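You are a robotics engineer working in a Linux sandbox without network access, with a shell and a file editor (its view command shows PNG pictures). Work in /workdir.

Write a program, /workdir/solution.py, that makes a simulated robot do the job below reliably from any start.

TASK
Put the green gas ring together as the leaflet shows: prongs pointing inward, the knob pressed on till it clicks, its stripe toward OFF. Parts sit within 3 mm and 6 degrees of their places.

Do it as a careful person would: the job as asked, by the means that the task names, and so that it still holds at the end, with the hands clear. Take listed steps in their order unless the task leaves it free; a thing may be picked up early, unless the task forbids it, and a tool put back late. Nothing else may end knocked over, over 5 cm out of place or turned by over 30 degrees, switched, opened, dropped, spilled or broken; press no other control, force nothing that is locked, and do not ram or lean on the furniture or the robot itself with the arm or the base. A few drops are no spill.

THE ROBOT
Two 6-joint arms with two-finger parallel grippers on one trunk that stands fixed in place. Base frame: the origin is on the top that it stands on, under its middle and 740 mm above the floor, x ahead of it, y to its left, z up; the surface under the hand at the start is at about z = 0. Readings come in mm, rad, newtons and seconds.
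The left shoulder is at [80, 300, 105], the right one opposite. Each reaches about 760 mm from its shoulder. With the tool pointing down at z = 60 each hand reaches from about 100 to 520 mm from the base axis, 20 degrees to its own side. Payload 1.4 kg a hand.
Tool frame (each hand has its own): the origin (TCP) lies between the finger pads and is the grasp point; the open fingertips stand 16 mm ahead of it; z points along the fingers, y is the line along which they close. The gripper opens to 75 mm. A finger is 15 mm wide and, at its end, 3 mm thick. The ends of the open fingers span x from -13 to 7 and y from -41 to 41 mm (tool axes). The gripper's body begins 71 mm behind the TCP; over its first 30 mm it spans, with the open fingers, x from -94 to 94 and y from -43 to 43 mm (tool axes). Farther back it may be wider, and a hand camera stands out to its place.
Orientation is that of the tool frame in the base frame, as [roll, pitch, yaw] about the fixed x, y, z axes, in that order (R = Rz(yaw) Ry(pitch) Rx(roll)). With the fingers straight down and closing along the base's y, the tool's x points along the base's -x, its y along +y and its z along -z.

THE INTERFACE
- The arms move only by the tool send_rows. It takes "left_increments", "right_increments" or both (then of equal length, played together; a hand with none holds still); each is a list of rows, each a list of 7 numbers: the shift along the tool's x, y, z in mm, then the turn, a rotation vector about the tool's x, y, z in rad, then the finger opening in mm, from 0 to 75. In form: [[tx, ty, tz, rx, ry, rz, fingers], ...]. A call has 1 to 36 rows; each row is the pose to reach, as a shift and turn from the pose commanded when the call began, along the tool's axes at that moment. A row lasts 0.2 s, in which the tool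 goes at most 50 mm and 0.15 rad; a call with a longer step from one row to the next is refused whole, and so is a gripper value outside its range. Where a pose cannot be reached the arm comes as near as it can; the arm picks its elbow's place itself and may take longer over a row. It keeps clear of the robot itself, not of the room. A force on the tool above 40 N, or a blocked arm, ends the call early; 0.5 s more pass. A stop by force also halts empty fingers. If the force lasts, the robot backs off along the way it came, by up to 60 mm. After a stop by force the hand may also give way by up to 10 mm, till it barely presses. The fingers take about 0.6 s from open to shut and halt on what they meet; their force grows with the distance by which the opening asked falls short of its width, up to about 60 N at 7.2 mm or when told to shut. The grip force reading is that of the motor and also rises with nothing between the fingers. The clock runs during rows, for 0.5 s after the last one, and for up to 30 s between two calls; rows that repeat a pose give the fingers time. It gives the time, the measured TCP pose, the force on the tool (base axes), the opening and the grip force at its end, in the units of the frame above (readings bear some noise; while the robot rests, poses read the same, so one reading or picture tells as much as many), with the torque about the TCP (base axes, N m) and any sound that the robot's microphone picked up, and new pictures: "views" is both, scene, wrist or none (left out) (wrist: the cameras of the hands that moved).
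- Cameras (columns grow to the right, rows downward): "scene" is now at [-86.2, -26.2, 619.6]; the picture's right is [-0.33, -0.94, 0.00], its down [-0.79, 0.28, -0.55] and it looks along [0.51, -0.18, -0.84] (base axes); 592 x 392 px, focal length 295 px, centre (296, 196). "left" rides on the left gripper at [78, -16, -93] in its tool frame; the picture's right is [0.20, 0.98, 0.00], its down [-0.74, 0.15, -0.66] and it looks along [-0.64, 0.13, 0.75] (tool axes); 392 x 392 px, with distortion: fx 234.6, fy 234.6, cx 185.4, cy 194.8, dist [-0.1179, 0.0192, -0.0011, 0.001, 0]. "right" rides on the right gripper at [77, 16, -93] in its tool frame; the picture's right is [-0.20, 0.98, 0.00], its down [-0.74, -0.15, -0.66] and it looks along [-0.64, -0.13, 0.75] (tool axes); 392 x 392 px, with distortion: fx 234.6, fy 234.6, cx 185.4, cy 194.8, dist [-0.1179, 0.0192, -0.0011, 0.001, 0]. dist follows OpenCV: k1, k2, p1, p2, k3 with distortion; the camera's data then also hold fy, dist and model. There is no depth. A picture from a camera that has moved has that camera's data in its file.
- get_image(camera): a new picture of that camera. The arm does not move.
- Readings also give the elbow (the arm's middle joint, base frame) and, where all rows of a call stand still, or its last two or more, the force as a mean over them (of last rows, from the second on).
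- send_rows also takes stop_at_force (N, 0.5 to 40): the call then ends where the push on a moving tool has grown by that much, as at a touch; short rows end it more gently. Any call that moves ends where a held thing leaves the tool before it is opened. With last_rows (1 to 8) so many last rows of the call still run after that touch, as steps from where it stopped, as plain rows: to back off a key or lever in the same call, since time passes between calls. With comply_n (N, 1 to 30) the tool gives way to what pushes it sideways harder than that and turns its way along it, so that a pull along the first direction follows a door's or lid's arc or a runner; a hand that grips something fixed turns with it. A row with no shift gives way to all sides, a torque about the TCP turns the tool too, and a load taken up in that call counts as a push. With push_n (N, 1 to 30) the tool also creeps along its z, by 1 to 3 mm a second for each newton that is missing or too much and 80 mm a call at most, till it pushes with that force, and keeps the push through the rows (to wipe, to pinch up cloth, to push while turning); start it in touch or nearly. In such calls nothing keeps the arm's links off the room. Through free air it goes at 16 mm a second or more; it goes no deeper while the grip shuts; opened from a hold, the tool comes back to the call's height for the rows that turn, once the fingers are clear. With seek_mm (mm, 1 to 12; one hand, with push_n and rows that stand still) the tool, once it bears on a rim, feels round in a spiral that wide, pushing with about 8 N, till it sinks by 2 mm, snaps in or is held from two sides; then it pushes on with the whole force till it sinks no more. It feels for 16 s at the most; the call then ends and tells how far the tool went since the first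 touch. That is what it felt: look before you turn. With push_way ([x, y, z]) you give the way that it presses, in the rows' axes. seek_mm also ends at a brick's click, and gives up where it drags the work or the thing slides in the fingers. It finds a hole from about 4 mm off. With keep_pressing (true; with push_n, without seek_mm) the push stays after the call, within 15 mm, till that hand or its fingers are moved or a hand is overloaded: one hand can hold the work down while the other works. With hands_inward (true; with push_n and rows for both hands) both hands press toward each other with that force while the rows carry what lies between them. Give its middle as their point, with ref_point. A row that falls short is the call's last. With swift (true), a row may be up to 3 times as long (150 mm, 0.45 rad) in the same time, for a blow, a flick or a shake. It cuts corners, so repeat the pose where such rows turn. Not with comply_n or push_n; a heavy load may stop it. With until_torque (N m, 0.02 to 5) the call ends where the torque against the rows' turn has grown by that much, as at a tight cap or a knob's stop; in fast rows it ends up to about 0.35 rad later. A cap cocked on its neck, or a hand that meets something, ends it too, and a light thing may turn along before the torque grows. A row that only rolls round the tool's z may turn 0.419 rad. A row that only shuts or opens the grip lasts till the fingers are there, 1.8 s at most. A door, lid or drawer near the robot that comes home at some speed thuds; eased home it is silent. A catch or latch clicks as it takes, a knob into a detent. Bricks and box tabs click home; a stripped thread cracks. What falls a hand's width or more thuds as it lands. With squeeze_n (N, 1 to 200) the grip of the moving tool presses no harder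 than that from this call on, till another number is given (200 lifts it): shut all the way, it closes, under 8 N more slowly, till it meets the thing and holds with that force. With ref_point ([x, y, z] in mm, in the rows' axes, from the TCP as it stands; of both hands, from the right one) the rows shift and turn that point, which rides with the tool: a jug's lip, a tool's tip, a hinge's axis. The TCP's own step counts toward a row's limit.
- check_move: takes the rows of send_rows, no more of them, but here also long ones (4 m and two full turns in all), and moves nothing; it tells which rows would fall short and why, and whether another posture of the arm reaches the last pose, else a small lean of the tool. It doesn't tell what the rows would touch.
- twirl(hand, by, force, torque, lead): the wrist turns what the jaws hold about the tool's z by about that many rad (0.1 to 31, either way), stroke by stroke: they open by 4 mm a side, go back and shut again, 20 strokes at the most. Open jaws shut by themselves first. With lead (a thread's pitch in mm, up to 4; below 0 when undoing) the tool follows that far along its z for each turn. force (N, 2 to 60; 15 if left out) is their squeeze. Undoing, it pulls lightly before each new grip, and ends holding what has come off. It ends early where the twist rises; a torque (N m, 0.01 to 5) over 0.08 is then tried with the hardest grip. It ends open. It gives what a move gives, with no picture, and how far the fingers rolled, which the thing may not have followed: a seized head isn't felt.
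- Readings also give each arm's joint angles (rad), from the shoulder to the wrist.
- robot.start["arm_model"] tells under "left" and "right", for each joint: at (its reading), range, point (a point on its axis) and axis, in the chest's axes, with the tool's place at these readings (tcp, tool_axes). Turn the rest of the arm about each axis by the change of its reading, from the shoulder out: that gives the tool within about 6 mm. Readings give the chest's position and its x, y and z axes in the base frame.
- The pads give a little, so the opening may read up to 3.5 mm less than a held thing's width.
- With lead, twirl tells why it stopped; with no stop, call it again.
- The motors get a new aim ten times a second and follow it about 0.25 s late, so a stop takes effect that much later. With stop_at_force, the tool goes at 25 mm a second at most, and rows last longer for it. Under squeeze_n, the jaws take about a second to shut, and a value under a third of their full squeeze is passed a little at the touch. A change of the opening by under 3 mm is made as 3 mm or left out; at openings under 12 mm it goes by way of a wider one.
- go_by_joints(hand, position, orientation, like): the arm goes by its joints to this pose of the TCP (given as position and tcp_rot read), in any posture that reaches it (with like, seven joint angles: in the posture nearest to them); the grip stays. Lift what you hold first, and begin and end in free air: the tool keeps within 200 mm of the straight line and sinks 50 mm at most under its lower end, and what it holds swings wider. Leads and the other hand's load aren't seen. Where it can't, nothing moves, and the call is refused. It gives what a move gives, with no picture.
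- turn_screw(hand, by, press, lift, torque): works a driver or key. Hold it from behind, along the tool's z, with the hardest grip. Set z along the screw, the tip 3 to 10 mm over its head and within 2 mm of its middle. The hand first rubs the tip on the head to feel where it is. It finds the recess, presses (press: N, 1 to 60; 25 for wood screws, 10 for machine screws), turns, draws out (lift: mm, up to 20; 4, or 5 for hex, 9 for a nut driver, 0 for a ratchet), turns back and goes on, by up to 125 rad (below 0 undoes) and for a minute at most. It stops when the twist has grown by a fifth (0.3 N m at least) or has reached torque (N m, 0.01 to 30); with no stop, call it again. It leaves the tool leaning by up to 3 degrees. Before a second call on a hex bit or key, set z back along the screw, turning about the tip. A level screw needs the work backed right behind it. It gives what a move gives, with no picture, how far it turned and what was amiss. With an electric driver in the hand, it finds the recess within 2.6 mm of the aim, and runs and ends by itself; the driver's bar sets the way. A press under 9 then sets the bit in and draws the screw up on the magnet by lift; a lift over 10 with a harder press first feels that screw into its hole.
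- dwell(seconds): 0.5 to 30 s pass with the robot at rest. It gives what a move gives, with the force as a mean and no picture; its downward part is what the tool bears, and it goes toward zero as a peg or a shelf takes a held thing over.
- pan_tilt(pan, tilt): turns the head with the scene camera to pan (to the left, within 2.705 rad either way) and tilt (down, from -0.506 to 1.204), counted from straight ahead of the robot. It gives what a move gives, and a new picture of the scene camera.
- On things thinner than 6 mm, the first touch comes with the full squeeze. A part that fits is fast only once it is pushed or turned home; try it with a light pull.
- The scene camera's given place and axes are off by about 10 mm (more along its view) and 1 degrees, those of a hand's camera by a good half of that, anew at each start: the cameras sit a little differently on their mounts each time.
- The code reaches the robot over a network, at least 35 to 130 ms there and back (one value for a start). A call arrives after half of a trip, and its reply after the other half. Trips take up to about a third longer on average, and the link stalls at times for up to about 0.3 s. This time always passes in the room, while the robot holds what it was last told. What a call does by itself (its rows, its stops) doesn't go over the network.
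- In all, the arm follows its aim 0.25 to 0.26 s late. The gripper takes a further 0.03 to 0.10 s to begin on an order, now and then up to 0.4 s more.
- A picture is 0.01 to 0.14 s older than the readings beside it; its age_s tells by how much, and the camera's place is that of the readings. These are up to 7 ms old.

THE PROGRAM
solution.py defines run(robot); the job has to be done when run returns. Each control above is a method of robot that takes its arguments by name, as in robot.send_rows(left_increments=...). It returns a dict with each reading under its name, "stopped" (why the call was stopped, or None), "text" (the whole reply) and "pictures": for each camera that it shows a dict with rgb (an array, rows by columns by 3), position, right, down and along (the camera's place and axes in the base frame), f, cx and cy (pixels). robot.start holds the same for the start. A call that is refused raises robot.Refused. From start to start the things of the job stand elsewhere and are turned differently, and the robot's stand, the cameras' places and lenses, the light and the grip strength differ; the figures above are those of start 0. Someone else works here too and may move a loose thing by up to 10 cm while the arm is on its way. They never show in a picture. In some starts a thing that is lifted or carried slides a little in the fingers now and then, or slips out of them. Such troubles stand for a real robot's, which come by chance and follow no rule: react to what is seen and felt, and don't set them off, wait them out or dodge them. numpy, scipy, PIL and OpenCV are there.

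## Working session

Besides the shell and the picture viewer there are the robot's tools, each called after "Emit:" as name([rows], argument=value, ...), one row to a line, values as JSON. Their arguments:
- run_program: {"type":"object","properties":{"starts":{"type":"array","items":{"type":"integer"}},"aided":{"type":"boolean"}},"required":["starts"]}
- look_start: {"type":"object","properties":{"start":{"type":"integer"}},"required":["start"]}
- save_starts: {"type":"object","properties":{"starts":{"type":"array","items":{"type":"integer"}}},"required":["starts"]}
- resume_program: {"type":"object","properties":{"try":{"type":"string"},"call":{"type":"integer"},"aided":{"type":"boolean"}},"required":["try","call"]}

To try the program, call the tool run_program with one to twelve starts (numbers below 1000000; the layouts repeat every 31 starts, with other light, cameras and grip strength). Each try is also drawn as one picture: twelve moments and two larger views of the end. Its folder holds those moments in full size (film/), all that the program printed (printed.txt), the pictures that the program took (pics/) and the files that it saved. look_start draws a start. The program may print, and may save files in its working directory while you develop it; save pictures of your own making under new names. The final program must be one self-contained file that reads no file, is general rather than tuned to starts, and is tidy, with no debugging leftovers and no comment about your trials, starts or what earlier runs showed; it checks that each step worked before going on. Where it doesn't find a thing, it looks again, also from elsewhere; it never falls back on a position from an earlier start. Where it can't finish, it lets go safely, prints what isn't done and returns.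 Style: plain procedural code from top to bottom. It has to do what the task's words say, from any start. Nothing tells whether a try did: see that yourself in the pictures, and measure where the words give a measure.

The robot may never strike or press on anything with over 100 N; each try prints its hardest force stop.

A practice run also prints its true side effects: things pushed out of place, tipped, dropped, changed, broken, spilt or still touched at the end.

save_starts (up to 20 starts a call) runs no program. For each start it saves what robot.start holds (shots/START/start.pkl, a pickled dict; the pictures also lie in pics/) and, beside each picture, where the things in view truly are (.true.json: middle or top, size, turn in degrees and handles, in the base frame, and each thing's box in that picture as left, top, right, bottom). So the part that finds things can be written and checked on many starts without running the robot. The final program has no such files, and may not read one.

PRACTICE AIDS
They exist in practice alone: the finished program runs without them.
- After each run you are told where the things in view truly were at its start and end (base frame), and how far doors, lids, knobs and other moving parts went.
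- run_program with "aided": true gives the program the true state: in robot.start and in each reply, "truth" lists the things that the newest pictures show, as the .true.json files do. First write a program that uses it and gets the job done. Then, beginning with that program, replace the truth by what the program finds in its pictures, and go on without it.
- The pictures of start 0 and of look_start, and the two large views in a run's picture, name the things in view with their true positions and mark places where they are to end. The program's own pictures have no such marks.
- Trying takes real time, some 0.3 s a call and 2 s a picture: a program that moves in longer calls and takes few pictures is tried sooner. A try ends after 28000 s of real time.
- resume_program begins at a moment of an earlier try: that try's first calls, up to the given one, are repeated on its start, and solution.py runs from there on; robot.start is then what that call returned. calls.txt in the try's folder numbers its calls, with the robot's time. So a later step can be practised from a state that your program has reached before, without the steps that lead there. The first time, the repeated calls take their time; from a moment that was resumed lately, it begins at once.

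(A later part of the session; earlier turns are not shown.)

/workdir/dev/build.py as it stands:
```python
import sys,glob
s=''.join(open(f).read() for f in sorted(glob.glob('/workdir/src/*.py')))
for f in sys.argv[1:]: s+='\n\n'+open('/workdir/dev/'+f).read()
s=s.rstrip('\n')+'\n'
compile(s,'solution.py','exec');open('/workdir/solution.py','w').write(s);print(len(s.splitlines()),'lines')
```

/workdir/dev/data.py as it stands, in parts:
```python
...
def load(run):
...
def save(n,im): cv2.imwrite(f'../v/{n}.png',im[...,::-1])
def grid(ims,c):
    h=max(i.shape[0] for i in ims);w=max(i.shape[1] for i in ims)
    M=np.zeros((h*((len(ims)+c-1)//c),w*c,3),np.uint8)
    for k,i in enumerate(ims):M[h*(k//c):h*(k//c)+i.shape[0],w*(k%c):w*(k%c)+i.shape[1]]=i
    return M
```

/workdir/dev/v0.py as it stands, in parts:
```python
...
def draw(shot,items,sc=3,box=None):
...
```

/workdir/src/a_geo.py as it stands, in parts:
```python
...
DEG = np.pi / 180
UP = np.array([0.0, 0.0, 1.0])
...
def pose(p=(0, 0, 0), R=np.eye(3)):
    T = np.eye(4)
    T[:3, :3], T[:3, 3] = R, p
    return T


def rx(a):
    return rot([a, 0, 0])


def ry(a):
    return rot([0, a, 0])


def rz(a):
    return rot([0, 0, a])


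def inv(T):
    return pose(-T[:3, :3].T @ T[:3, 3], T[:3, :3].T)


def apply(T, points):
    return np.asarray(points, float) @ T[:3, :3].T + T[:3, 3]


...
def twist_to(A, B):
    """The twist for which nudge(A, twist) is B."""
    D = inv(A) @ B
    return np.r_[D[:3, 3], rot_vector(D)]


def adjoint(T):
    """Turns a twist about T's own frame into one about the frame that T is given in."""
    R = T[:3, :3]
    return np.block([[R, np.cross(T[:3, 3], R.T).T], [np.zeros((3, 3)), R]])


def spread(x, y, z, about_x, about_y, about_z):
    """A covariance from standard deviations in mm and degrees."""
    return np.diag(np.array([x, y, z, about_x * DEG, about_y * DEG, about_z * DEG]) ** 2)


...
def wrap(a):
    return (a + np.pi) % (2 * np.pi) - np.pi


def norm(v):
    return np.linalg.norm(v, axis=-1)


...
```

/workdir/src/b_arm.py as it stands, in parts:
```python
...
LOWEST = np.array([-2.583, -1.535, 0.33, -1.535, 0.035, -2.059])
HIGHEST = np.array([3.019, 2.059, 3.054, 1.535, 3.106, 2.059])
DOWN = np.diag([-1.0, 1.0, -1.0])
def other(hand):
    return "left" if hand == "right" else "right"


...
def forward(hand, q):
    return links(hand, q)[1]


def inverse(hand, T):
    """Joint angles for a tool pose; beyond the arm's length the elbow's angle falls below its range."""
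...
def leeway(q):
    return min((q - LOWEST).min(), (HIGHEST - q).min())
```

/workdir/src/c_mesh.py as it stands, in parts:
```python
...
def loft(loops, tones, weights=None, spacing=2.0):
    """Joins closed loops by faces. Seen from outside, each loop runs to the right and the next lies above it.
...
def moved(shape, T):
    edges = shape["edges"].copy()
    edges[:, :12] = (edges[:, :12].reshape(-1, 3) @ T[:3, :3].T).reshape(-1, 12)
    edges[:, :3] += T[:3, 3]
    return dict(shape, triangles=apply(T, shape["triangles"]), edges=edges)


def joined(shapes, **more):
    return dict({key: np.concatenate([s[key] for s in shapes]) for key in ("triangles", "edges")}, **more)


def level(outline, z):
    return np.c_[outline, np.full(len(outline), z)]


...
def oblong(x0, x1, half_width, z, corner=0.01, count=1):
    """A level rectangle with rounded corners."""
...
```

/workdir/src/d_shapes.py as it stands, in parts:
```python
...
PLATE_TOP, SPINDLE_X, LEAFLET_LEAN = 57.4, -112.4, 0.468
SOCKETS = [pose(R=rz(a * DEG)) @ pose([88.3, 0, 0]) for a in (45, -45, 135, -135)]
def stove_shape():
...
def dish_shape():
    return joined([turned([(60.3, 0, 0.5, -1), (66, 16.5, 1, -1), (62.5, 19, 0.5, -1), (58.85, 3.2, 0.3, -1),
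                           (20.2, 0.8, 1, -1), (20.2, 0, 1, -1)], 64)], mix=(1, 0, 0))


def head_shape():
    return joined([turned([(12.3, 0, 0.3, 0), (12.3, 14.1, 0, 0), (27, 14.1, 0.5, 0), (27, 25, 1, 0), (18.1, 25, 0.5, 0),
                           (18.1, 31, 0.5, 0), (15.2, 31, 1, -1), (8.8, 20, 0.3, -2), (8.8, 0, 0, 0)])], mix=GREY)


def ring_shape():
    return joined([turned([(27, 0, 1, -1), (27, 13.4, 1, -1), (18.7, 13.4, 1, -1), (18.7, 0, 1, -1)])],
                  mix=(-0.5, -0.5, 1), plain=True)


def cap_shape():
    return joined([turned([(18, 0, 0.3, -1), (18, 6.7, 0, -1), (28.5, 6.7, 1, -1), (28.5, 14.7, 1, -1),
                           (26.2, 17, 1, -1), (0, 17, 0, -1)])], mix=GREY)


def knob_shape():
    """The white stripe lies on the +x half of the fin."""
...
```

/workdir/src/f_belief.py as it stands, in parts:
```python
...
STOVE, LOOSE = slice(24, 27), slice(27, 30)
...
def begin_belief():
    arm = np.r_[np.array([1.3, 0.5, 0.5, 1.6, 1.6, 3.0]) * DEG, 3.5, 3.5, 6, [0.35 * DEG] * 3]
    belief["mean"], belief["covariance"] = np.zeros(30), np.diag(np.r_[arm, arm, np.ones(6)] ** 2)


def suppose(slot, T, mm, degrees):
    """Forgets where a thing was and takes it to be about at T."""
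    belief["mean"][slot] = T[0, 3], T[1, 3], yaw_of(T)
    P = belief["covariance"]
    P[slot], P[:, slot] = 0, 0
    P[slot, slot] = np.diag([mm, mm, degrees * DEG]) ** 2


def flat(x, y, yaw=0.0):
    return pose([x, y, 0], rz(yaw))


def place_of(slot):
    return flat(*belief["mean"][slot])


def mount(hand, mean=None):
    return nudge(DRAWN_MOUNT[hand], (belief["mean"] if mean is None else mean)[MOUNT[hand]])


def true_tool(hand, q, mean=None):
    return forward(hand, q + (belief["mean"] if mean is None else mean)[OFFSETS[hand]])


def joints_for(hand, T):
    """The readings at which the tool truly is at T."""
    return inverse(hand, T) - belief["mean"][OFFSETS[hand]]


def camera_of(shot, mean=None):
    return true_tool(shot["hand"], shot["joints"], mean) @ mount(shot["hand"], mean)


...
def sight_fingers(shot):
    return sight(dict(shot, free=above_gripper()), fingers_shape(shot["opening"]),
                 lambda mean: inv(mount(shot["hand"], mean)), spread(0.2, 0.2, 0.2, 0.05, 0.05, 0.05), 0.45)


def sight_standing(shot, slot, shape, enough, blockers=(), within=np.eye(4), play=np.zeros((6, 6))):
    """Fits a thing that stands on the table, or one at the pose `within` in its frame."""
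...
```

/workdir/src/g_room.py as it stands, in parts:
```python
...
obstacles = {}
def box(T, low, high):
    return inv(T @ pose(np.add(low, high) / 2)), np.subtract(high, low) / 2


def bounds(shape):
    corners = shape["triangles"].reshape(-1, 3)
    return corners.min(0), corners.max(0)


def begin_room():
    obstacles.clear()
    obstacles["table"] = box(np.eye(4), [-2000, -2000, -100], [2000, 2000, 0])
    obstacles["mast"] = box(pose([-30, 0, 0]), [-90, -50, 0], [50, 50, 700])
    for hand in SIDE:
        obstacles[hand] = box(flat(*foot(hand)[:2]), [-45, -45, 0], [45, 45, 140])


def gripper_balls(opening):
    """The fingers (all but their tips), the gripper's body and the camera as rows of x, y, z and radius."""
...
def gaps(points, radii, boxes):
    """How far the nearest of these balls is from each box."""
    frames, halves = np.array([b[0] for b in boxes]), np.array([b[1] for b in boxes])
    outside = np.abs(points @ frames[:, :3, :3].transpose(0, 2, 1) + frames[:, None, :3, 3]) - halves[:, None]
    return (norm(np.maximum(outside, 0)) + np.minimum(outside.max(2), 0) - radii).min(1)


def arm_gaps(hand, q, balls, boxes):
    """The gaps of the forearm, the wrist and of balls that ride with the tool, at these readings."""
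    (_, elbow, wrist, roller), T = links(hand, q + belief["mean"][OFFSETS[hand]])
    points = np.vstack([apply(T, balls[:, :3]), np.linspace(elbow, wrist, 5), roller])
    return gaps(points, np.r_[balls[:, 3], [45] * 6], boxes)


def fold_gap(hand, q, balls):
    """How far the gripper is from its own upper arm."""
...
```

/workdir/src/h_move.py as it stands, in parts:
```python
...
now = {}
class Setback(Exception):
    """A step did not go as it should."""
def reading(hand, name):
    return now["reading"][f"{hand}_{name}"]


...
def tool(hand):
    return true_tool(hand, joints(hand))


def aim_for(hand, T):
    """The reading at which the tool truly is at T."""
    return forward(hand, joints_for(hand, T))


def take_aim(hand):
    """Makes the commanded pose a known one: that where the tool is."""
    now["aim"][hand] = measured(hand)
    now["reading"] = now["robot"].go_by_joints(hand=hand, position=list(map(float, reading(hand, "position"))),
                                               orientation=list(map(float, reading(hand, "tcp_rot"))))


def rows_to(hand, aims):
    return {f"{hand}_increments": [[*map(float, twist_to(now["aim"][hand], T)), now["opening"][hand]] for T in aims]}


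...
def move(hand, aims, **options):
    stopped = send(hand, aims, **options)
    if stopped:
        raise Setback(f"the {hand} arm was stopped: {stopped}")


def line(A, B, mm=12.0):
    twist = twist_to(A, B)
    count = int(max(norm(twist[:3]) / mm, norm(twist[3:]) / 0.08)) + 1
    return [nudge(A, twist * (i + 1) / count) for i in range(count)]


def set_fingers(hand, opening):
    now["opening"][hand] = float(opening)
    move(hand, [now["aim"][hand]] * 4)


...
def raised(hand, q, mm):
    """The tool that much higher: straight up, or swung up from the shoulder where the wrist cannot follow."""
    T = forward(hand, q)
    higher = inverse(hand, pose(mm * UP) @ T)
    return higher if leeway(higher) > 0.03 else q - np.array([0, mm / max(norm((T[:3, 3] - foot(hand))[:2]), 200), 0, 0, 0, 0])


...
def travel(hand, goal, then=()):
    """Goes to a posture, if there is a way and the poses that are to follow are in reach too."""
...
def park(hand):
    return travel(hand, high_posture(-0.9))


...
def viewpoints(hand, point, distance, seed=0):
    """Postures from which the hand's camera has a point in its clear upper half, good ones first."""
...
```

View /workdir/v/a.png

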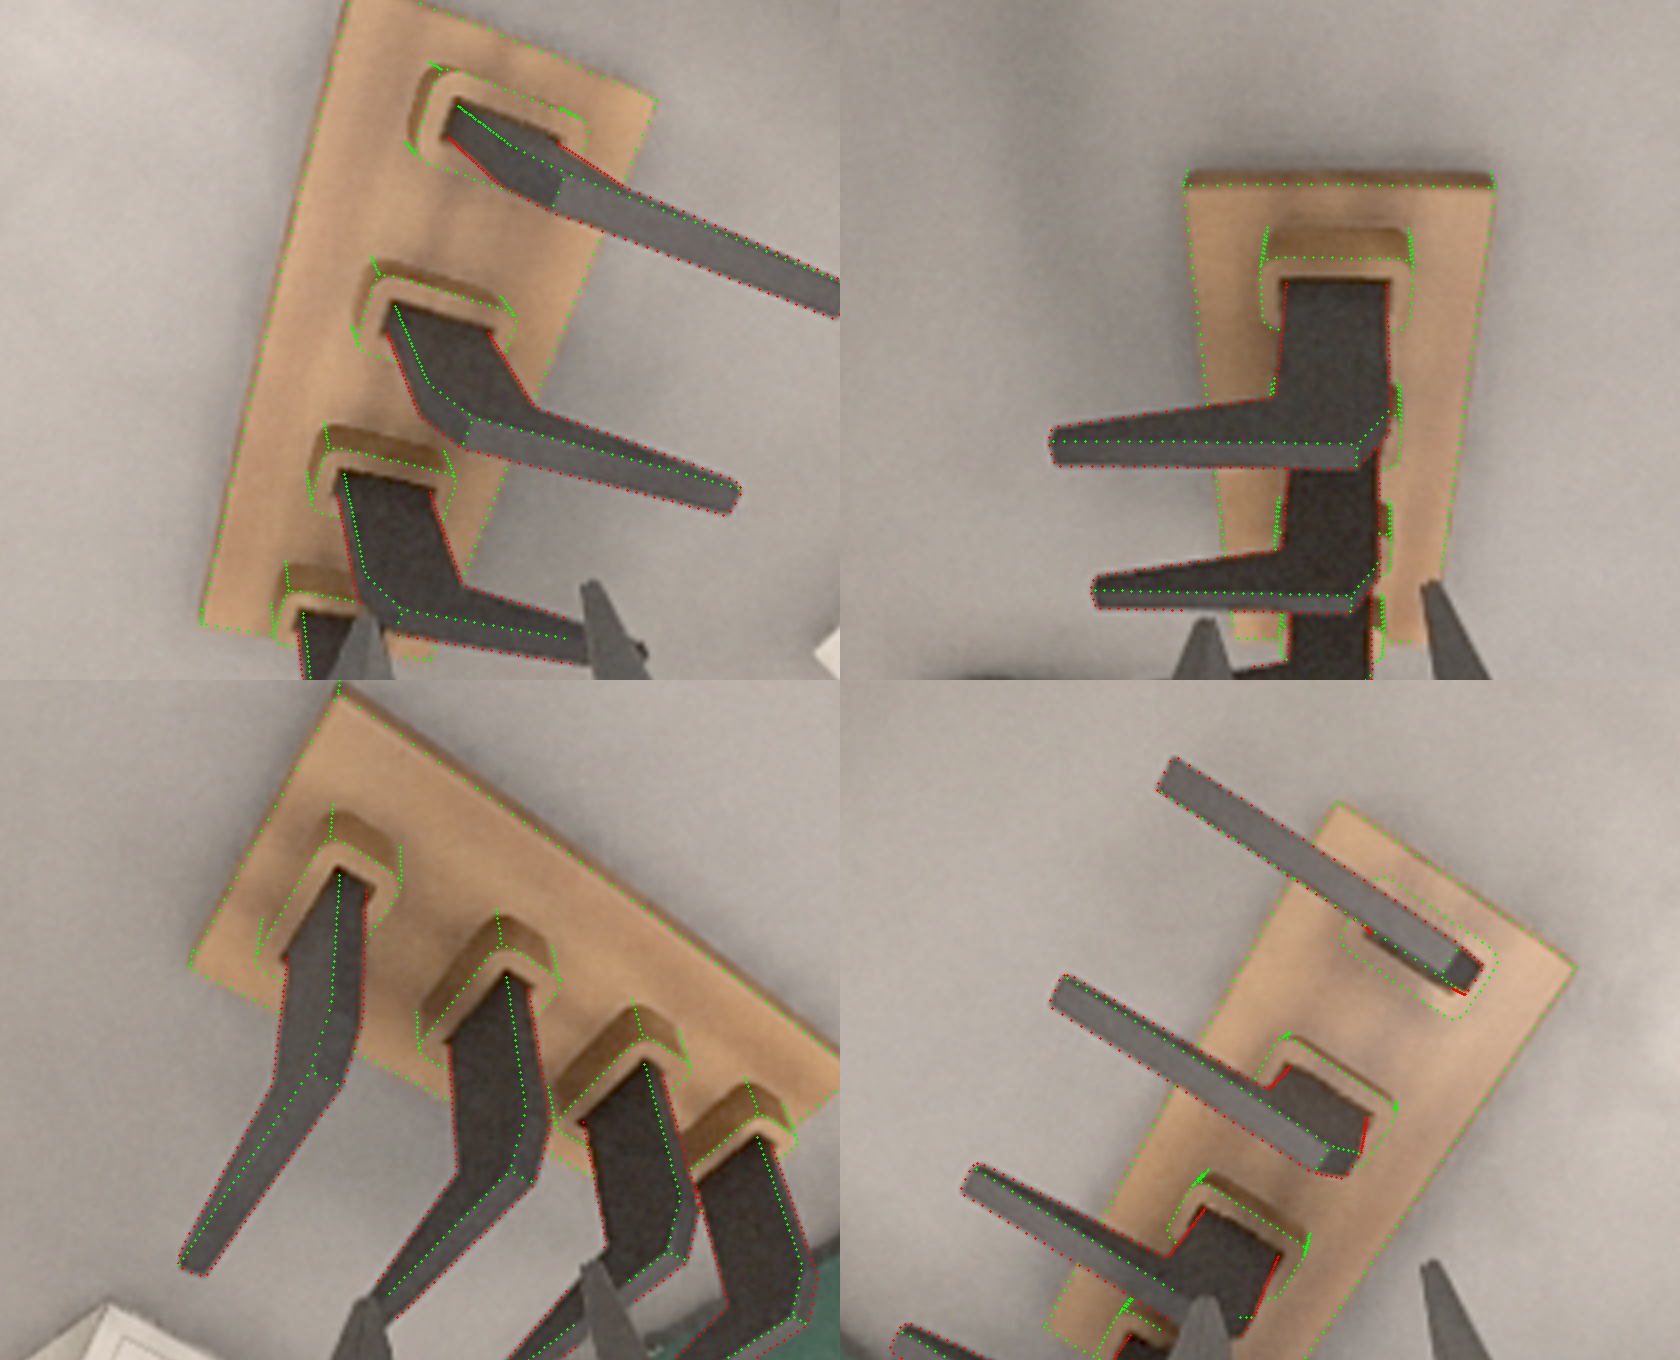

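```bash
cd /workdir && cat >> src/d_shapes.py <<'E'
def prong_shape():
    """The leg stands on the origin and the arm points along +x."""
    outline = np.array([(-10.8, 0), (10.8, 0), (10.8, 55), (51.1, 63.8), (51.1, 68), (-4.6, 68), (-10.8, 57.8)])
    spine = np.array([(0, 8), (0, 8), (2, 60), (47, 66), (47, 66), (2, 60), (2, 60)])
    plate = loft([level(spine, -2.95), level(outline, -2.95), level(outline, 2.95), level(spine, 2.95)],
                 [-1, -1, -1], [0, 1, 1, 0])
    return joined([moved(plate, pose(R=rx(np.pi / 2)))], mix=(1, 0, 0))


SLOTS = [pose([0, y, 10]) for y in (60, 20, -20, -60)]


def rack_shape():
    board = loft([oblong(-33.4, 33.4, 77.1, z) for z in (0, 8.8)] + [level(np.zeros((8, 2)), 8.8)], [0, 0], [0.3, 0.5, 0], 3)
    holder = loft([oblong(-16.2, 16.2, 8.6, z, 2.5, 2) for z in (-1.2, 14)] + [level(np.zeros((12, 2)), 14)],
                  [0, 0], [0, 0.2, 0])
    return joined([board] + [moved(holder, T) for T in SLOTS], mix=(1, 0, 0))


E
cat > src/j_plan.py <<'E'
# ---------------------------------------------------------------------------
# The kit, and the choice of hand, grip and halfway stops
# ---------------------------------------------------------------------------

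TILTS = np.array([0, 8, 16, 23, 29, 34, -10, -20]) * DEG


def grips(x, tips, turns=(0,), tilts=TILTS, frame=np.eye(4)):
    """Tool poses in a part's frame: the fingertips that high, the tool tilted about the line along which they close."""
    return [(frame @ pose([x, 0, tips + 6 * np.cos(tilt) + 7 * abs(np.sin(tilt))], rz(turn) @ ry(-tilt) @ DOWN)
             @ pose([0, 0, -10]), 3 * tilt ** 2) for turn in turns for tilt in tilts]


def kind(shape, grips, width, opening, clear, entry, seats, round=True):
    """width: between the pads; clear: the rise that frees the open fingers; entry: how deep it goes into its seat."""
    return dict(shape=shape, grips=grips, width=width, opening=opening, clear=clear, entry=entry, seats=seats, round=round)


BOTH_WAYS = (0, np.pi)
KINDS = {
    "dish": kind(dish_shape(), grips(0, 0, BOTH_WAYS, frame=pose([0, 60.6, 6], rx(-14 * DEG))), 3, 26, 24, 16.6,
                 [pose([0, 0, PLATE_TOP])]),
    "head": kind(head_shape(), grips(0, 11.5), 54, 74, 28, 14, [pose([0, 0, 60])]),
    "ring": kind(ring_shape(), grips(0, 3), 54, 74, 22, 6, [pose([0, 0, 85])]),
    "cap": kind(cap_shape(), grips(0, 6.5), 57, 75, 21, 6.7, [pose([0, 0, 92.3])]),
    "prong": kind(prong_shape(), grips(1, 46, BOTH_WAYS, np.r_[TILTS, 42 * DEG]), 6, 24, 30, 13.3,
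                  [T @ pose([0, 0, PLATE_TOP], rz(np.pi)) for T in SOCKETS], False),
    "knob": kind(knob_shape(), grips(0, 10.5, BOTH_WAYS), 10.6, 32, 26, 8.5, [pose([SPINDLE_X, 0, 60.4])], False),
}
BASES = {"stove": stove_shape(), "rack": rack_shape()}

things = {}


def note(name, T, on=None):
    """Records where a thing is: T is in the frame of the stove or rack that it is on, else in the base frame."""
    things[name] = dict(pose=T, on=on)
    for each in [name] + [n for n in things if things[n]["on"] == name]:
        low, high = bounds(shape_of(each))
        pad = [0, 5, 0] if each.startswith("prong") else 0
        obstacles[each] = box(where(each), low - pad, high + pad)


def forget(name):
    things.pop(name, None)
    obstacles.pop(name, None)


def kind_of(name):
    return KINDS[name.split()[0]]


def shape_of(name):
    return BASES[name] if name in BASES else kind_of(name)["shape"]


def in_room(site):
    return where(site["on"]) @ site["pose"] if site["on"] else site["pose"]


def where(name):
    return in_room(things[name])


def loaded(base):
    """The shape of the stove or rack with all that is on it."""
    return joined([BASES[base]] + [moved(shape_of(n), t["pose"]) for n, t in things.items() if t["on"] == base],
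                  mix=BASES[base]["mix"])


def rise_at(name, site):
    return max(kind_of(name)["clear"], kind_of(name)["entry"] + 10 if site["on"] else 0)


def stances(hand, name, site):
    """For each grip, the (cost, turn of the part) pairs with which the hand can take or leave a part at a site."""
    part, T, rise = kind_of(name), in_room(site), pose(rise_at(name, site) * UP)
    balls = gripper_balls(part["opening"])
    tips = np.array([(0, s * (part["opening"] / 2 + 2), 12, 5) for s in (-1, 1)])
    boxes = [b for n, b in obstacles.items() if n != name]
    beside = [b for n, b in obstacles.items() if n not in (name, "table", site["on"])
              and not (site["on"] and n in things and things[n]["on"] == site["on"])]
    result = []
    for grip, _ in part["grips"]:
        result.append([])
        for turn in np.arange(0, 360, 12) * DEG if part["round"] else [0.0]:
            if name == "dish" and site["on"] and abs(wrap(4 * turn)) > 100 * DEG:
                continue
            hold = T @ pose(R=rz(turn)) @ grip
            q = joints_for(hand, hold)
            room = leeway(q)
            if room > 0.03 and (room := min(room, leeway(joints_for(hand, rise @ hold)))) > 0.03:
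                gap = min(arm_gaps(hand, q, balls, boxes).min(), gaps(apply(hold, tips[:, :3]), tips[:, 3], beside).min())
                fold = fold_gap(hand, q, balls)
                if gap > 4 and fold > 3:
                    result[-1].append((0.06 / room + 8 / gap + 15 / fold + 0.05 * q[5] ** 2, turn))
        result[-1].sort()
    return result


def legs(name, source, target):
    """The ways to carry a part between two sites, each given by its stances for both hands; cheap ones first."""
    found = [dict(cost=a + b[0][0] + kind_of(name)["grips"][g][1], hand=hand, grip=g, turn=turn)
             for hand in SIDE for g, (takes, b) in enumerate(zip(source[hand], target[hand])) if b
             for a, turn in takes]
    return sorted(found, key=lambda leg: leg["cost"])


def free_seats(name):
    taken = [t["pose"] for n, t in things.items() if t["on"] == "stove" and n != name and n.split()[0] == name.split()[0]]
    return [dict(pose=T, on="stove") for T in kind_of(name)["seats"] if all(norm((T - U)[:3, 3]) > 20 for U in taken)]


def halfway_sites(name, goal):
    """Where a part can be set down to be taken again with another hand or grip."""
    if name.startswith("prong"):
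        return [site for site in free_seats(name) if norm((in_room(site) - where(name))[:3, 3]) > 20]
    low, high = bounds(shape_of(name))
    boxes = [b for n, b in obstacles.items() if n not in (name, "table")]
    middle = (where(name)[:3, 3] + in_room(goal)[:3, 3]) / 2
    spots = [np.array([x, y, 10.0]) for x in range(140, 441, 30) for y in range(-520, 800, 30)]
    spots = [p for p in spots if gaps(p[None], high[0] + 30, boxes).min() > 0 and looks_free(p, high[0] + 25)]
    chosen = []
    for p in sorted(spots, key=lambda p: norm(p - middle)):
        if all(norm(p - c) > 80 for c in chosen) and len(chosen) < 8:
            chosen.append(p)
    yaws = [0] if kind_of(name)["round"] else np.arange(0, 360, 45) * DEG
    return [dict(pose=flat(p[0], p[1], yaw), on=None) for p in chosen for yaw in yaws]


def plan(name, goal):
    """The next site for a part on its way to a goal, and the legs that lead there."""
    def both(site):
        return {hand: stances(hand, name, site) for hand in SIDE}

    def cost(a, b):
        return min([leg["cost"] + 4 for leg in legs(name, a, b)[:1]] + [np.inf])

    source, target = both(things[name]), both(goal)
    if cost(source, target) < 10:
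        return goal, legs(name, source, target)
    sites = [goal] + halfway_sites(name, goal)
    options = [target] + [both(site) for site in sites[1:]]
    last = [0] + [cost(o, target) for o in options[1:]]
    first = [cost(source, o) for o in options]
    if not np.isfinite(np.add(first, last)).any():
        last = [min(cost(o, p) + rest for p, rest in zip(options, last) if rest < np.inf) if f < np.inf else f
                for o, f in zip(options, first)]
    best = np.argmin(np.add(first, last))
    return sites[best], legs(name, source, options[best]) if first[best] + last[best] < np.inf else []


E
cd dev && sed -i "s/for f in ('a_geo'.*): exec(open(f'\/workdir\/src\/{f}.py').read())/for f in sorted(glob.glob('\/workdir\/src\/*.py')): exec(compile(open(f).read(),f,'exec'))/" v0.py && head -3 v0.py && cat > lay.py <<'E'
from v0 import *
import json,sys
NM={'gas ring body':'stove','enamel drip dish':'dish','burner head':'head','brass flame ring':'ring','burner cap':'cap','gas ring knob':'knob','support rack':'rack'}
def truths(s):
    out=[]
    for f in glob.glob(f'/workdir/shots/{s}/**/*.true.json',recursive=True):
        j=json.load(open(f));out+=j['things'] if isinstance(j,dict) else j
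    return out
def layout(s):
    L={};tr=truths(s)
    for t in tr:
        if t['name'] in NM: L[NM[t['name']]]=flat(*t['centre'][:2],(t['yaw']+90)*DEG)
    L['stove']=L['stove']@pose([8,0,0])
    if 'rack' not in L:
        P=[t for t in tr if 'prong' in t['name']];c=np.unique([t['centre'] for t in P],axis=0).mean(0)
        L['rack']=flat(*c[:2],(P[0]['yaw']+180)*DEG)@pose([-20,0,0])
    for t in tr:
        if t['name']=='leaflet':
            T=flat(*t['centre'][:2],(t['yaw']+90)*DEG)@pose([-96,0,0])
            if abs(apply(inv(L['stove']),T[:3,3])[1])<250:L['leaflet']=T
    return L
if __name__=='__main__':
  def looks_free(p,r):return True
  import v0;v0.looks_free=looks_free
  for s in map(int,sys.argv[1:]):
    L=layout(s);begin_belief();begin_room();things.clear();t0=time.time()
    for n,T in L.items():
        if n!='leaflet':note(n,T)
    obstacles['leaflet']=box(L.get('leaflet',L['stove']@pose([140,0,0]))@pose(R=ry(LEAFLET_LEAN)),[0,-210,-50],[100,210,297])
    for k in range(4):note(f'prong {k}',SLOTS[k],'rack')
    txt=[]
    for n in ['dish','head','ring','cap']+[f'prong {k}' for k in range(4)]+['knob']:
        if n not in things:continue
        goal=free_seats(n)[0];t=''
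        for it in range(4):
            site,lg=plan(n,goal)
            if not lg:t+='FAIL';note(n,goal['pose'],'stove');break
            t+='%s%d(%.1f)'%(lg[0]['hand'][0],lg[0]['grip'],lg[0]['cost']);note(n,site['pose'],site['on'])
            if site is goal:break
            t+='>'
        txt.append(n[0]+':'+t)
    print(s,' '.join(txt),'%.0fs'%(time.time()-t0),flush=True)
E
export OMP_NUM_THREADS=1 OPENBLAS_NUM_THREADS=1; (python3 lay.py $(seq 0 15) > /tmp/a.txt & python3 lay.py $(seq 16 30) > /tmp/b.txt; wait); cat /tmp/a.txt /tmp/b.txt
```

```text
import pickle,time,glob
for f in sorted(glob.glob('/workdir/src/*.py')): exec(compile(open(f).read(),f,'exec'))
from data import load,save,grid,ortho
0 d:l1(1.6) h:r1(1.7) r:r1(1.2) c:r1(1.3) p:r0(1.9)>r10(1.6) p:r0(2.3) p:r0(1.9) p:r1(1.4) k:r1(1.7) 2s
1 d:l9(1.6) h:l1(1.2) r:l2(1.2) c:l1(1.3) p:l6(2.6)>l12(1.7) p:l0(2.6) p:l0(2.3) p:l1(1.1) k:l0(1.7) 1s
2 d:l1(1.6) h:l1(1.6) c:l2(1.2) p:r2(1.6)>l6(2.4) p:r2(1.6)>l11(2.6) p:l8(3.2) p:r2(1.2) k:l2(1.4) 1s
3 d:l1(1.6) h:l1(1.5) r:FAIL c:l1(1.2) p:r2(1.6)>l10(2.2) p:r2(1.6)>l11(2.2) p:r2(1.6)>l1(1.8) p:r2(1.2) k:r3(2.2) 3s
4 d:l1(1.6) h:r3(1.6) r:l2(1.3) c:r2(1.7) p:r2(1.7)>l7(3.9) p:FAIL p:FAIL p:r1(1.3) k:r1(1.6) 2s
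5 d:l9(1.7) h:l1(1.2) r:l1(1.2) c:l1(1.7) p:l0(2.0)>l11(1.3) p:l0(2.0) p:l0(1.9) p:l1(1.5) k:l8(1.9) 1s
6 d:l1(1.6) h:r1(1.4) r:r2(1.3) c:r6(1.5) p:r6(2.3)>r11(1.5) p:r6(2.4) p:r6(2.4) p:r0(1.9) k:r14(1.9) 2s
7 d:l1(1.6) h:r2(1.8) r:r6(1.6) c:r1(1.5) p:r0(2.1)>r11(1.3) p:r0(1.9) p:r0(2.1) p:r1(1.2) k:r8(1.3) 2s
8 d:l1(1.6) h:l1(2.0) r:l1(1.2) c:l3(1.6) p:r3(1.7)>l10(2.0) p:r3(1.7)>l11(2.4) p:l4(2.3) p:r3(1.3) k:l3(1.9) 2s
9 d:l1(1.7) h:l1(1.4) r:l3(1.5) c:l1(1.1) p:l0(1.9)>l10(1.7) p:l6(2.8) p:l1(1.9) p:l1(1.4) k:l1(1.7) 2s
10 d:l1(1.7) h:l1(1.5) r:l1(1.7) c:r2(1.6) p:l6(2.3) p:r2(1.7)>l11(1.5) p:r2(1.7)>l0(2.2) p:r2(1.2) k:l8(1.7) 2s
11 d:l9(1.6) h:l1(1.2) r:l1(1.2) c:l1(1.3) p:l10(3.6) p:l10(2.3) p:l15(1.9) p:l1(1.3) k:r1(1.0)>l1(1.3) 2s
12 d:l9(1.5) h:l1(1.3) r:l1(1.5) c:r2(1.7) p:r1(1.6)>l7(3.0) p:r0(3.0) p:r6(2.9) p:r1(1.1) k:FAIL 3s
13 d:l1(1.6) h:l1(1.3) r:l1(1.7) c:l1(1.2) p:r2(1.6)>l11(2.0) p:r2(1.6)>l11(1.8) p:r2(1.6)>l0(2.2) p:r2(1.1) k:r2(2.2) 2s
14 d:l1(1.7) h:l1(1.4) r:l2(1.3) c:l1(1.6) p:l1(1.8)>l10(1.7) p:l1(1.9)>l10(1.7) p:l1(1.9) p:l2(1.4) k:l0(2.8) 2s
15 d:l9(1.6) h:l1(1.2) r:l1(1.2) c:l1(1.6) p:l0(2.1)>l11(1.3) p:l0(2.1) p:l0(2.0) p:l1(1.4) k:l9(2.5)>l1(1.7) 2s
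16 d:l1(1.7) h:l1(1.3) r:l6(1.5) c:l1(1.2) p:l0(2.1)>l10(1.8) p:l7(4.8) p:l1(2.0) p:l1(1.5) k:FAIL 3s
17 d:r9(1.6) h:r1(1.2) r:r1(1.2) c:r1(1.1) p:r3(1.9)>l8(3.2) p:FAIL p:r8(3.0) p:FAIL k:r1(1.2) 2s
18 d:l1(1.7) h:l1(1.2) r:l1(1.3) c:l0(1.8) p:l0(2.1)>l10(1.8) p:l0(2.0)>l10(1.9) p:l0(2.1) p:l1(1.9) k:FAIL 2s
19 d:l9(1.6) h:l0(1.7) r:l1(1.2) c:l1(1.2) p:l1(1.9)>l10(1.7) p:l6(3.5) p:l1(1.9) p:l1(1.4) k:l0(2.6) 2s
20 d:l1(1.7) h:l0(1.8) r:l7(4.2) c:l3(1.7) p:l0(2.2) p:r2(1.8)>l10(1.5) p:l1(2.2) p:r2(1.3) k:r8(1.3)>l1(1.4) 3s
21 d:l1(1.6) h:l2(1.6) r:l2(1.3) c:l5(2.6) p:l4(2.2)>r13(2.6) p:r1(1.6)>l12(2.6) p:r6(3.4) p:r1(1.2) k:l0(1.8) 2s
22 d:l1(1.6) h:l2(1.5) r:r4(1.9) c:r2(1.6) p:r6(4.4)>r13(2.9) p:r6(4.0)>r7(3.4) p:r6(3.9) p:r1(1.1) k:l1(1.7) 2s
23 d:l1(1.6) h:l0(1.6) r:l1(1.7) c:l1(1.2) p:r2(1.6)>l11(2.0) p:r2(1.6)>l11(1.8) p:r2(1.6)>l0(2.2) p:r2(1.1) k:r2(1.7) 2s
24 d:l1(1.8) h:l1(1.3) r:l6(2.3) c:l1(1.3) p:l9(2.0) p:l10(1.9) p:l1(2.2) p:r4(1.7) k:FAIL 3s
25 d:l1(1.7) h:l0(1.6) r:l1(1.3) c:l1(1.8) p:l1(2.0)>l9(2.2) p:l1(2.0)>l9(2.1) p:l1(2.0) p:l1(1.6) k:FAIL 3s
26 d:r1(1.6) h:r1(1.4) r:r2(1.2) c:r2(1.2) p:r2(1.9)>r10(2.4) p:FAIL p:r2(1.7) p:r3(1.7) k:FAIL 3s
27 d:l1(1.6) h:l2(1.5) r:l1(1.6) c:r2(1.8) p:r2(1.6)>l6(2.5) p:r2(1.6)>l11(2.5) p:l8(2.9) p:r2(1.1) k:r1(1.4) 2s
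28 d:l1(1.7) h:l1(1.3) r:l1(2.0) c:l1(1.1) p:l0(3.5) p:r3(1.8)>l10(1.6) p:l2(2.1) p:r3(1.3) k:l1(2.0) 2s
29 d:l1(1.6) h:r1(1.2) r:r1(1.2) c:r1(1.3) p:r1(1.8)>r10(2.0) p:r1(1.8)>r10(2.1) p:r1(1.8) p:r1(1.3) k:r9(1.0)>r6(3.5) 3s
30 d:l1(1.7) h:l1(1.4) r:l1(1.5) c:r2(1.3) p:r2(1.6)>l11(1.8) p:r2(1.6)>l11(1.5) p:l8(3.7) p:r2(1.1) k:r1(1.5) 2s
```

```bash
cd /workdir && cat > src/k_hand.py <<'E'
# ---------------------------------------------------------------------------
# Taking a part and putting it down, by what the hand's camera shows
# ---------------------------------------------------------------------------

SHIVER = np.array([0.6, 1.3, -1.3, 1.1, 1.1, 1.1]) * DEG


def settle(hand, T, mm=0.5):
    """Brings the tool to T. A dying shiver of the joints undoes their friction; what is left is aimed off."""
    q = joints_for(hand, T)
    for _ in range(4):
        shiver = np.minimum(np.abs(SHIVER), np.minimum(q - LOWEST, HIGHEST - q).clip(0)) * np.sign(SHIVER)
        aims = [forward(hand, q + a * shiver) for a in (-1, 0.87, -0.75, 0.62, -0.5, 0.37, -0.25, 0.12, 0, 0)]
        move(hand, line(now["aim"][hand], aims[-1]) + aims)
        miss = T[:3, 3] - tool(hand)[:3, 3]
        if norm(miss * [1, 1, 0.35]) < mm:
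            break
        q = inverse(hand, pose(0.7 * miss) @ aims[-1])


def slide(hand, shift, mm=4.0):
    """Shifts the tool in a straight line from where it is aimed."""
    T = true_tool(hand, inverse(hand, now["aim"][hand]))
    aims = [aim_for(hand, U) for U in line(T, pose(shift) @ T, mm)]
    move(hand, aims + aims[-1:])


def held_triangles(hand):
    if hand not in now["held"]:
        return []
    shape, T = now["held"][hand]
    return [apply(inv(mount(hand)) @ T, shape["triangles"])]


def see_base(shot, base):
    """Where the stove or the rack is, as this picture shows it."""
    if base == "rack":
        suppose(LOOSE, where("rack"), 6, 2.5)
    fit = sight_standing(shot, STOVE if base == "stove" else LOOSE, loaded(base), 0.35, held_triangles(shot["hand"]))
    if fit is None:
        return None
    note(base, place_of(STOVE if base == "stove" else LOOSE))
    return camera_of(shot) @ fit["pose"]


def see_thing(shot, name, mm):
    """Where a part is, as this picture shows it, if it is within about mm of where it was."""
    site = things[name]
    if site["on"]:
        base = see_base(shot, site["on"])
        return None if base is None else base @ site["pose"]
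    suppose(LOOSE, site["pose"], mm, 0.1 if kind_of(name)["round"] else min(2 * mm, 15))
    fit = sight_standing(shot, LOOSE, shape_of(name), 0.42)
    if fit is None:
        return None
    note(name, place_of(LOOSE))
    return camera_of(shot) @ fit["pose"]


def see_held(shot, name, doubt):
    """Updates where the part sits in the hand."""
    hand = shot["hand"]
    shape, T = now["held"][hand]
    A = adjoint(inv(T))
    fit = locate(shot, shape, inv(mount(hand)) @ T, A @ doubt @ A.T)
    if fit is None or fit["merit"] < 0.35:
        return False
    now["held"][hand] = shape, mount(hand) @ fit["pose"]
    return True


def approach(hand, name, leg):
    """Goes to look at a part from above the planned grip."""
    part = kind_of(name)
    hold = where(name) @ pose(R=rz(leg["turn"])) @ part["grips"][leg["grip"]][0]
    near = pose(rise_at(name, things[name]) * UP) @ hold
    return travel(hand, raised(hand, joints_for(hand, near), 35), [aim_for(hand, T) for T in (near, hold)])


def take(hand, name, leg):
    part, site = kind_of(name), things[name]
    grip = pose(R=rz(leg["turn"])) @ part["grips"][leg["grip"]][0]
    rise = rise_at(name, site) * UP
    set_fingers(hand, part["opening"])
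    T = where(name)
    for _ in range(4):
        settle(hand, pose(rise) @ T @ grip, 0.8)
        T = see_thing(snap(hand), name, 3)
        if T is None:
            raise Setback(f"lost sight of the {name}")
        miss = twist_to(pose(rise) @ T @ grip, tool(hand))
        if norm(miss[:2]) < 1.2 and norm(miss[3:]) < 1.2 * DEG:
            break
    for _ in range(3):
        shift = (T @ grip)[:3, 3] - tool(hand)[:3, 3]
        if abs(shift[2]) > 0.6:
            slide(hand, shift * [0, 0, 1])
    seen = see_thing(snap(hand), name, 1.5)
    inside = inv(tool(hand)) @ (T if seen is None else seen)
    set_fingers(hand, 0)
    if abs(reading(hand, "gripper_width") + 1.5 - part["width"]) > 4:
        raise Setback(f"the fingers did not close on the {name}")
    now["held"][hand] = part["shape"], inside
    forget(name)
    slide(hand, rise + 3 * UP)
    return see_held(snap(hand), name, spread(1.5, 1.5, 1.5, 1.5, 1.5, 1.5))


def hold_at(hand, name, site):
    """The cheapest tool pose that puts the held part on a site."""
    part, inside = kind_of(name), now["held"][hand][1]
    grip = inv(inside)
    saved = part["grips"]
    part["grips"] = [(grip, 0)]
    turns = stances(hand, name, site)[0]
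    part["grips"] = saved
    return [turn for _, turn in turns]


def put(hand, name, site):
    part = kind_of(name)
    rise = rise_at(name, site)
    for turn in hold_at(hand, name, site)[:6]:
        seat = site["pose"] @ pose(R=rz(turn))
        hold = in_room(dict(site, pose=seat)) @ inv(now["held"][hand][1])
        near = pose(rise * UP) @ hold
        if travel(hand, raised(hand, joints_for(hand, near), 25), [aim_for(hand, T) for T in (near, hold)]):
            break
    else:
        raise Setback(f"no way to carry the {name}")
    entry = part["entry"] if site["on"] else 0
    for height in [rise] + [entry + 4] * 5:
        shot = snap(hand)
        see_held(shot, name, spread(1.5, 1.0, 1.5, 1, 1, 1))
        base = see_base(shot, "stove") if site["on"] else np.eye(4)
        if base is None:
            raise Setback("lost sight of the stove")
        miss = twist_to(base @ seat, tool(hand) @ now["held"][hand][1])
        trace("align", name, miss)
        if miss[2] < entry + 7 and norm(miss[:2]) < 0.5 and norm(miss[3:5]) < 0.7 * DEG:
            break
        settle(hand, pose(height * UP) @ base @ seat @ inv(now["held"][hand][1]), 0.35)
    press(hand, name, base @ seat)
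    set_fingers(hand, min(75, part["width"] + 14))
    del now["held"][hand]
    note(name, seat, site["on"])
    slide(hand, (part["clear"] + 2) * UP)


def press(hand, name, seat):
    T = tool(hand)
    way = twist_to(aim_for(hand, T), aim_for(hand, pose(-UP) @ T))[:3]
    options = dict(push_n=25 if name == "knob" else 6, push_way=list(map(float, way)), seek_mm=3)
    now["reading"] = now["robot"].send_rows(**rows_to(hand, [now["aim"][hand]] * 3), **options)
    trace("press", name, twist_to(seat, tool(hand) @ now["held"][hand][1]), now["reading"]["text"].split("\n"))
    take_aim(hand)
    shot = snap(hand)
    see_held(shot, name, spread(1.5, 1.0, 1.5, 1.5, 1.5, 1.5))
    base = see_base(shot, "stove")
    trace("after", name, twist_to(seat, tool(hand) @ now["held"][hand][1]))


E
cat > dev/hook.py <<'E'
import pickle,time
np.set_printoptions(precision=2, suppress=True, linewidth=200)
LOG=[];SHOTS=[];TXT=open('trace.txt','w')
def trace(*a):
    def f(x):
        if isinstance(x,np.ndarray) and x.shape==(6,):return str(x/[1,1,1,DEG,DEG,DEG])
        if isinstance(x,list) and x and isinstance(x[0],str):return ' | '.join(l for l in x if not l.startswith(('left_','right_','chest','head pan','time_s','truth')) and 'picture' not in l)[:400]
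        if isinstance(x,(float,np.floating)):return '%.2f'%x
        return str(x)
    print('%.0f #%d'%(now['reading']['time_s'],len(SHOTS)-1),*map(f,a),file=TXT,flush=True)
_snap=snap
def snap(hand):
    s=_snap(hand);s['n']=len(SHOTS);SHOTS.append(dict(shot={k:v for k,v in s.items()},fits=[]));return s
_locate=locate
def locate(shot,shape,guess,cov,blockers=(),**k):
    f=_locate(shot,shape,guess,cov,blockers,**k)
    if 'n' in shot:SHOTS[shot['n']]['fits'].append(dict(shape={k:(v.astype(np.float32) if isinstance(v,np.ndarray) else v) for k,v in shape.items()},guess=guess,cov=cov,blockers=[b.astype(np.float32) for b in blockers],fit=f,C=camera_of(shot) if 'hand' in shot else None))
    trace('   fit',len(shape['edges']),*(('None',) if f is None else (f['share'],f['merit'],int(f['amount']),twist_to(guess,f['pose']))))
    return f
def dump(): pickle.dump(dict(log=LOG,shots=SHOTS),open('log.pkl','wb'))
E
cat > dev/t2.py <<'E'
NM={'gas ring body':'stove','enamel drip dish':'dish','burner head':'head','brass flame ring':'ring','burner cap':'cap','gas ring knob':'knob','support rack':'rack'}
def looks_free(p,r):return True
def calibrate(h):
    for w in (20,75):
        set_fingers(h,w);sight_fingers(snap(h))
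    seen=[]
    for q in viewpoints(h,apply(where('stove'),[-20,0,60]),210):
        if all(abs(q[5]-p[5])>.6 for p in seen) and travel(h,q):
            seen.append(q);see_base(snap(h),'stove')
            if len(seen)==3:break
    park(h)
def run(robot):
    now.update(robot=robot,reading=robot.start,aim={},opening={h:75. for h in SIDE},held={})
    begin_belief();begin_room();things.clear()
    for t in robot.start['truth']:
        if t['name'] in NM:note(NM[t['name']],flat(*t['centre'][:2],(t['yaw']+90)*DEG)@pose([8*('body' in t['name']),0,0]))
    suppose(STOVE,where('stove'),3,1)
    obstacles['leaflet']=box(where('stove')@pose([140,0,0],ry(LEAFLET_LEAN)),[0,-210,-50],[100,210,297])
    for k in range(4):note(f'prong {k}',SLOTS[k],'rack')
    try:
        for h in SIDE: take_aim(h);park(h)
        for h in SIDE: calibrate(h)
        for n in ['dish','head','ring','cap']+[f'prong {k}' for k in range(4)]+['knob']:
            goal=free_seats(n)[0]
            for it in range(3):
                site,lg=plan(n,goal)
                for leg in lg[:8]:
                    h=leg['hand'];park(other(h))
                    if approach(h,n,leg):break
                else: raise Setback('no leg '+n)
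                trace('LEG',n,leg)
                see_thing(snap(h),n,6)
                trace('held',take(h,n,leg),reading(h,'gripper_width'))
                put(h,n,site)
                if site is goal:break
        for h in SIDE:park(h)
    except Setback as e: print(e)
    finally: dump()
E
python3 dev/build.py hook.py t2.py
```

```text
1163 lines
```

Emit:
run_program(starts=[13], aided=true)

```text
start 13: the program ran to its end; ended at 253 s after 217 calls; force stops 0; side effects: none; picture: runs/011_start13/film.png
truly, at the start (base frame, mm): gas ring body middle [337.0, 111.0, 37.0], turned -84.0 degrees; enamel drip dish middle [382.0, 331.0, 10.0], turned -106.0 degrees; burner head middle [242.0, 337.0, 16.0], turned 88.0 degrees; brass flame ring middle [125.0, 427.0, 7.0], turned 58.0 degrees; burner cap middle [121.0, -52.0, 8.0], turned 27.0 degrees; iron pot prong middle [351.0, -60.0, 44.0], turned -163.0 degrees; iron pot prong middle [362.0, -98.0, 44.0], turned -163.0 degrees; iron pot prong middle [374.0, -137.0, 44.0], turned -163.0 degrees; iron pot prong middle [385.0, -175.0, 44.0], turned -163.0 degrees; gas ring knob middle [227.0, -225.0, 14.0], turned -107.0 degrees; wooden plunger middle [370.0, -385.0, 29.0], turned -90.0 degrees; drain plate middle [275.0, -385.0, 6.0], turned -90.0 degrees; support rack middle [349.0, -123.0, 12.0], turned -73.0 degrees; rubber buffer middle [197.0, -355.0, 8.0], turned 90.0 degrees; leaflet middle [616.0, 85.0, 133.0], turned -90.0 degrees; press bar middle [380.0, -585.0, 7.0], turned -90.0 degrees
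truly, at the end (base frame, mm): gas ring body middle [337.0, 111.0, 37.0], turned -84.0 degrees; enamel drip dish middle [346.0, 111.0, 66.0], turned -108.0 degrees; burner head middle [345.0, 111.0, 77.0], turned 109.0 degrees; brass flame ring middle [125.0, 427.0, 7.0], turned 58.0 degrees; burner cap middle [121.0, -52.0, 8.0], turned 27.0 degrees; iron pot prong middle [351.0, -60.0, 44.0], turned -163.0 degrees; iron pot prong middle [362.0, -98.0, 44.0], turned -163.0 degrees; iron pot prong middle [374.0, -137.0, 44.0], turned -163.0 degrees; iron pot prong middle [385.0, -175.0, 44.0], turned -163.0 degrees; gas ring knob middle [227.0, -225.0, 14.0], turned -107.0 degrees; tofu press base middle [255.0, -585.0, 67.0], turned -90.0 degrees; rubber buffer middle [197.0, -420.0, 8.0], turned 90.0 degrees; drain plate middle [275.0, -385.0, 6.0], turned -90.0 degrees; rubber buffer middle [197.0, -355.0, 8.0], turned 90.0 degrees; press bar middle [380.0, -585.0, 7.0], turned -90.0 degrees; wooden plunger middle [370.0, -385.0, 29.0], turned -90.0 degrees
the fingers did not close on the ring
```

```bash
cd /workdir/runs/011_start13 && tail -n +11 trace.txt | cut -c1-420; tail -5 calls.txt | cut -c1-300; cat > ../../dev/sv.py <<'E'
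from v0 import *
import sys
L=pickle.load(open(f'/workdir/runs/{sys.argv[1]}/log.pkl','rb'))['shots']
ids=[int(a) for a in sys.argv[2:] if a.lstrip('-').isdigit()];raw='raw' in sys.argv
sc=2 if len(ids)<=6 else 1.5 if len(ids)<=9 else 1
ims=[]
for i in ids:
    x=L[i];s=dict(x['shot']);s['rgb']=(255*(s['rgb']/255)**.75).astype(np.uint8)
    im=draw(s,[] if raw else [(f['shape'],f['fit']['pose'] if f['fit'] else f['guess'],f['blockers']) for f in x['fits']],sc,(20,0,372,290) if 'hand' in s else None)
    cv2.putText(im,str(i),(5,20),0,.7,(255,255,0),2);ims.append(im)
save('a',grid(ims,{1:1,2:2,4:2}.get(len(ids),3 if len(ids)<=9 else 5)))
E
```

```text
59 #9    fit 3712 0.58 0.57 369 [-0.43  0.08 -0.24  0.47  0.29 -0.14]
63 #10    fit 3712 0.45 0.43 324 [ 3.61  0.91  3.17 -2.1  -1.5   1.73]
63 #10 held True 3.20
67 #11    fit 3712 0.59 0.58 319 [-1.33  0.78  0.92 -0.95  0.06 -0.13]
67 #11    fit 4160 0.57 0.57 123 [-0.81 -0.9   0.49 -0.11  0.05  0.17]
67 #11 align dish [-5.17  3.22 46.76 -0.95  1.64 -0.82]
79 #12    fit 3712 0.58 0.58 319 [ 0.02  0.05 -0.04  0.04  0.04 -0.03]
79 #12    fit 4160 0.63 0.63 163 [ 0.34  0.19 -0.1  -0.11 -0.02  0.14]
79 #12 align dish [-1.06 -0.52 24.99  0.66  1.17  0.07]
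90 #13    fit 3712 0.51 0.51 319 [ 0.04  0.05  0.08  0.15 -0.   -0.02]
90 #13    fit 4160 0.62 0.62 165 [-0.08 -0.83 -0.14 -0.14  0.    0.01]
90 #13 align dish [-0.54  1.39 19.4   0.73  0.88  0.11]
102 #14    fit 3712 0.47 0.47 323 [ 0.33 -0.3  -0.28 -0.12 -0.14 -0.01]
102 #14    fit 4160 0.64 0.63 167 [-0.05  0.15 -0.28 -0.1   0.    0.08]
102 #14 align dish [-0.13 -0.58 18.77  0.46  0.71 -0.17]
113 #15    fit 3712 0.48 0.47 319 [-0.25  0.25  0.09  0.09  0.16 -0.02]
113 #15    fit 4160 0.63 0.62 166 [ 0.38  0.48 -0.11 -0.04 -0.01  0.17]
113 #15 align dish [-2.1   1.1  18.74  0.73  1.04  0.04]
125 #16    fit 3712 0.48 0.48 319 [-0.23  0.14  0.33  0.11  0.13 -0.08]
125 #16    fit 4160 0.62 0.62 166 [ 0.12  0.21 -0.3  -0.07  0.01  0.12]
125 #16 align dish [-1.28  1.42 19.62  0.83  1.13 -0.03]
155 #16 press dish [ 0.32  0.51  1.41  0.02 -0.82 -0.25] left joints allow a turn about the tool's z of: [2.793, -1.396] | the left tool went since the first touch: [-0.1, -0.1, -0.1]
156 #17    fit 3712 0.37 0.36 318 [ 0.94 -1.35 -0.99 -0.14  0.55  0.12]
156 #17    fit 4160 0.62 0.62 212 [ 0.33  0.45 -0.15 -0.1  -0.06  0.22]
156 #17 after dish [ 1.35 -1.23  1.23 -0.04 -0.35 -0.21]
165 #17 LEG head {'cost': np.float64(1.2990980934350786), 'hand': 'left', 'grip': 1, 'turn': np.float64(2.303834612632515)}
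165 #18    fit 2880 0.81 0.80 264 [ 6.92 -3.96  1.71  0.08  0.05 -0.02]
173 #19    fit 2880 0.70 0.69 289 [ 0.13  0.88  1.29  0.06  0.04 -0.05]
176 #20    fit 2880 0.65 0.65 302 [ 0.31 -0.23  1.13  0.05  0.08 -0.01]
180 #21    fit 2880 0.51 0.50 245 [-2.21 -1.5   0.77  0.16  0.4   0.03]
180 #21 held True 52.80
184 #22    fit 2880 0.70 0.70 246 [ 0.21 -0.28  0.14 -0.45 -0.27  0.  ]
184 #22    fit 7872 0.55 0.55 577 [ 0.37  0.2  -0.85 -0.08  0.08  0.06]
184 #22 align head [ 1.28 -1.46 53.61 -0.2  -0.36 -0.36]
196 #23    fit 2880 0.66 0.66 244 [0.05 0.16 0.07 0.29 0.01 0.02]
196 #23    fit 7872 0.53 0.53 622 [ 0.25  0.15 -0.95 -0.19  0.14  0.18]
196 #23 align head [ 0.59 -0.49 27.41 -0.17 -0.24 -0.17]
208 #24    fit 2880 0.73 0.73 244 [ 0.2  -0.17  0.13 -0.16 -0.17  0.01]
208 #24    fit 7872 0.50 0.49 654 [ 0.56  0.01 -0.74 -0.17  0.03  0.15]
208 #24 align head [ 0.12 -0.25 19.24 -0.5  -0.47  0.16]
226 #24 press head [ 1.14 -0.2   2.41 -0.38 -0.26  0.45] left joints allow a turn about the tool's z of: [2.269, -1.92] | the left tool went since the first touch: [-0.1, -0.1, -0.1]
227 #25    fit 2880 0.76 0.76 244 [-0.14 -0.02  0.17  0.12  0.39  0.06]
227 #25    fit 7872 0.46 0.46 615 [ 0.5   0.   -0.57 -0.23 -0.08  0.02]
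227 #25 after head [ 0.73 -0.93  4.05 -0.27  0.13  0.44]
240 #25 LEG ring {'cost': np.float64(1.6690704679349784), 'hand': 'left', 'grip': 1, 'turn': np.float64(3.351032163829113)}
240 #26    fit 1296 0.74 0.72 150 [12.    1.99  1.45 -0.08  0.1   0.01]
245 #27    fit 1296 0.78 0.77 167 [ 0.56  0.24  1.88 -0.12  0.11 -0.02]
251 #28    fit 1296 0.77 0.76 168 [-0.31 -0.2   1.81 -0.16  0.1  -0.04]
213 249.1 s go_by_joints
214 250.1 s send_rows
215 250.8 s go_by_joints
216 250.9 s get_image
217 252.8 s send_rows
```

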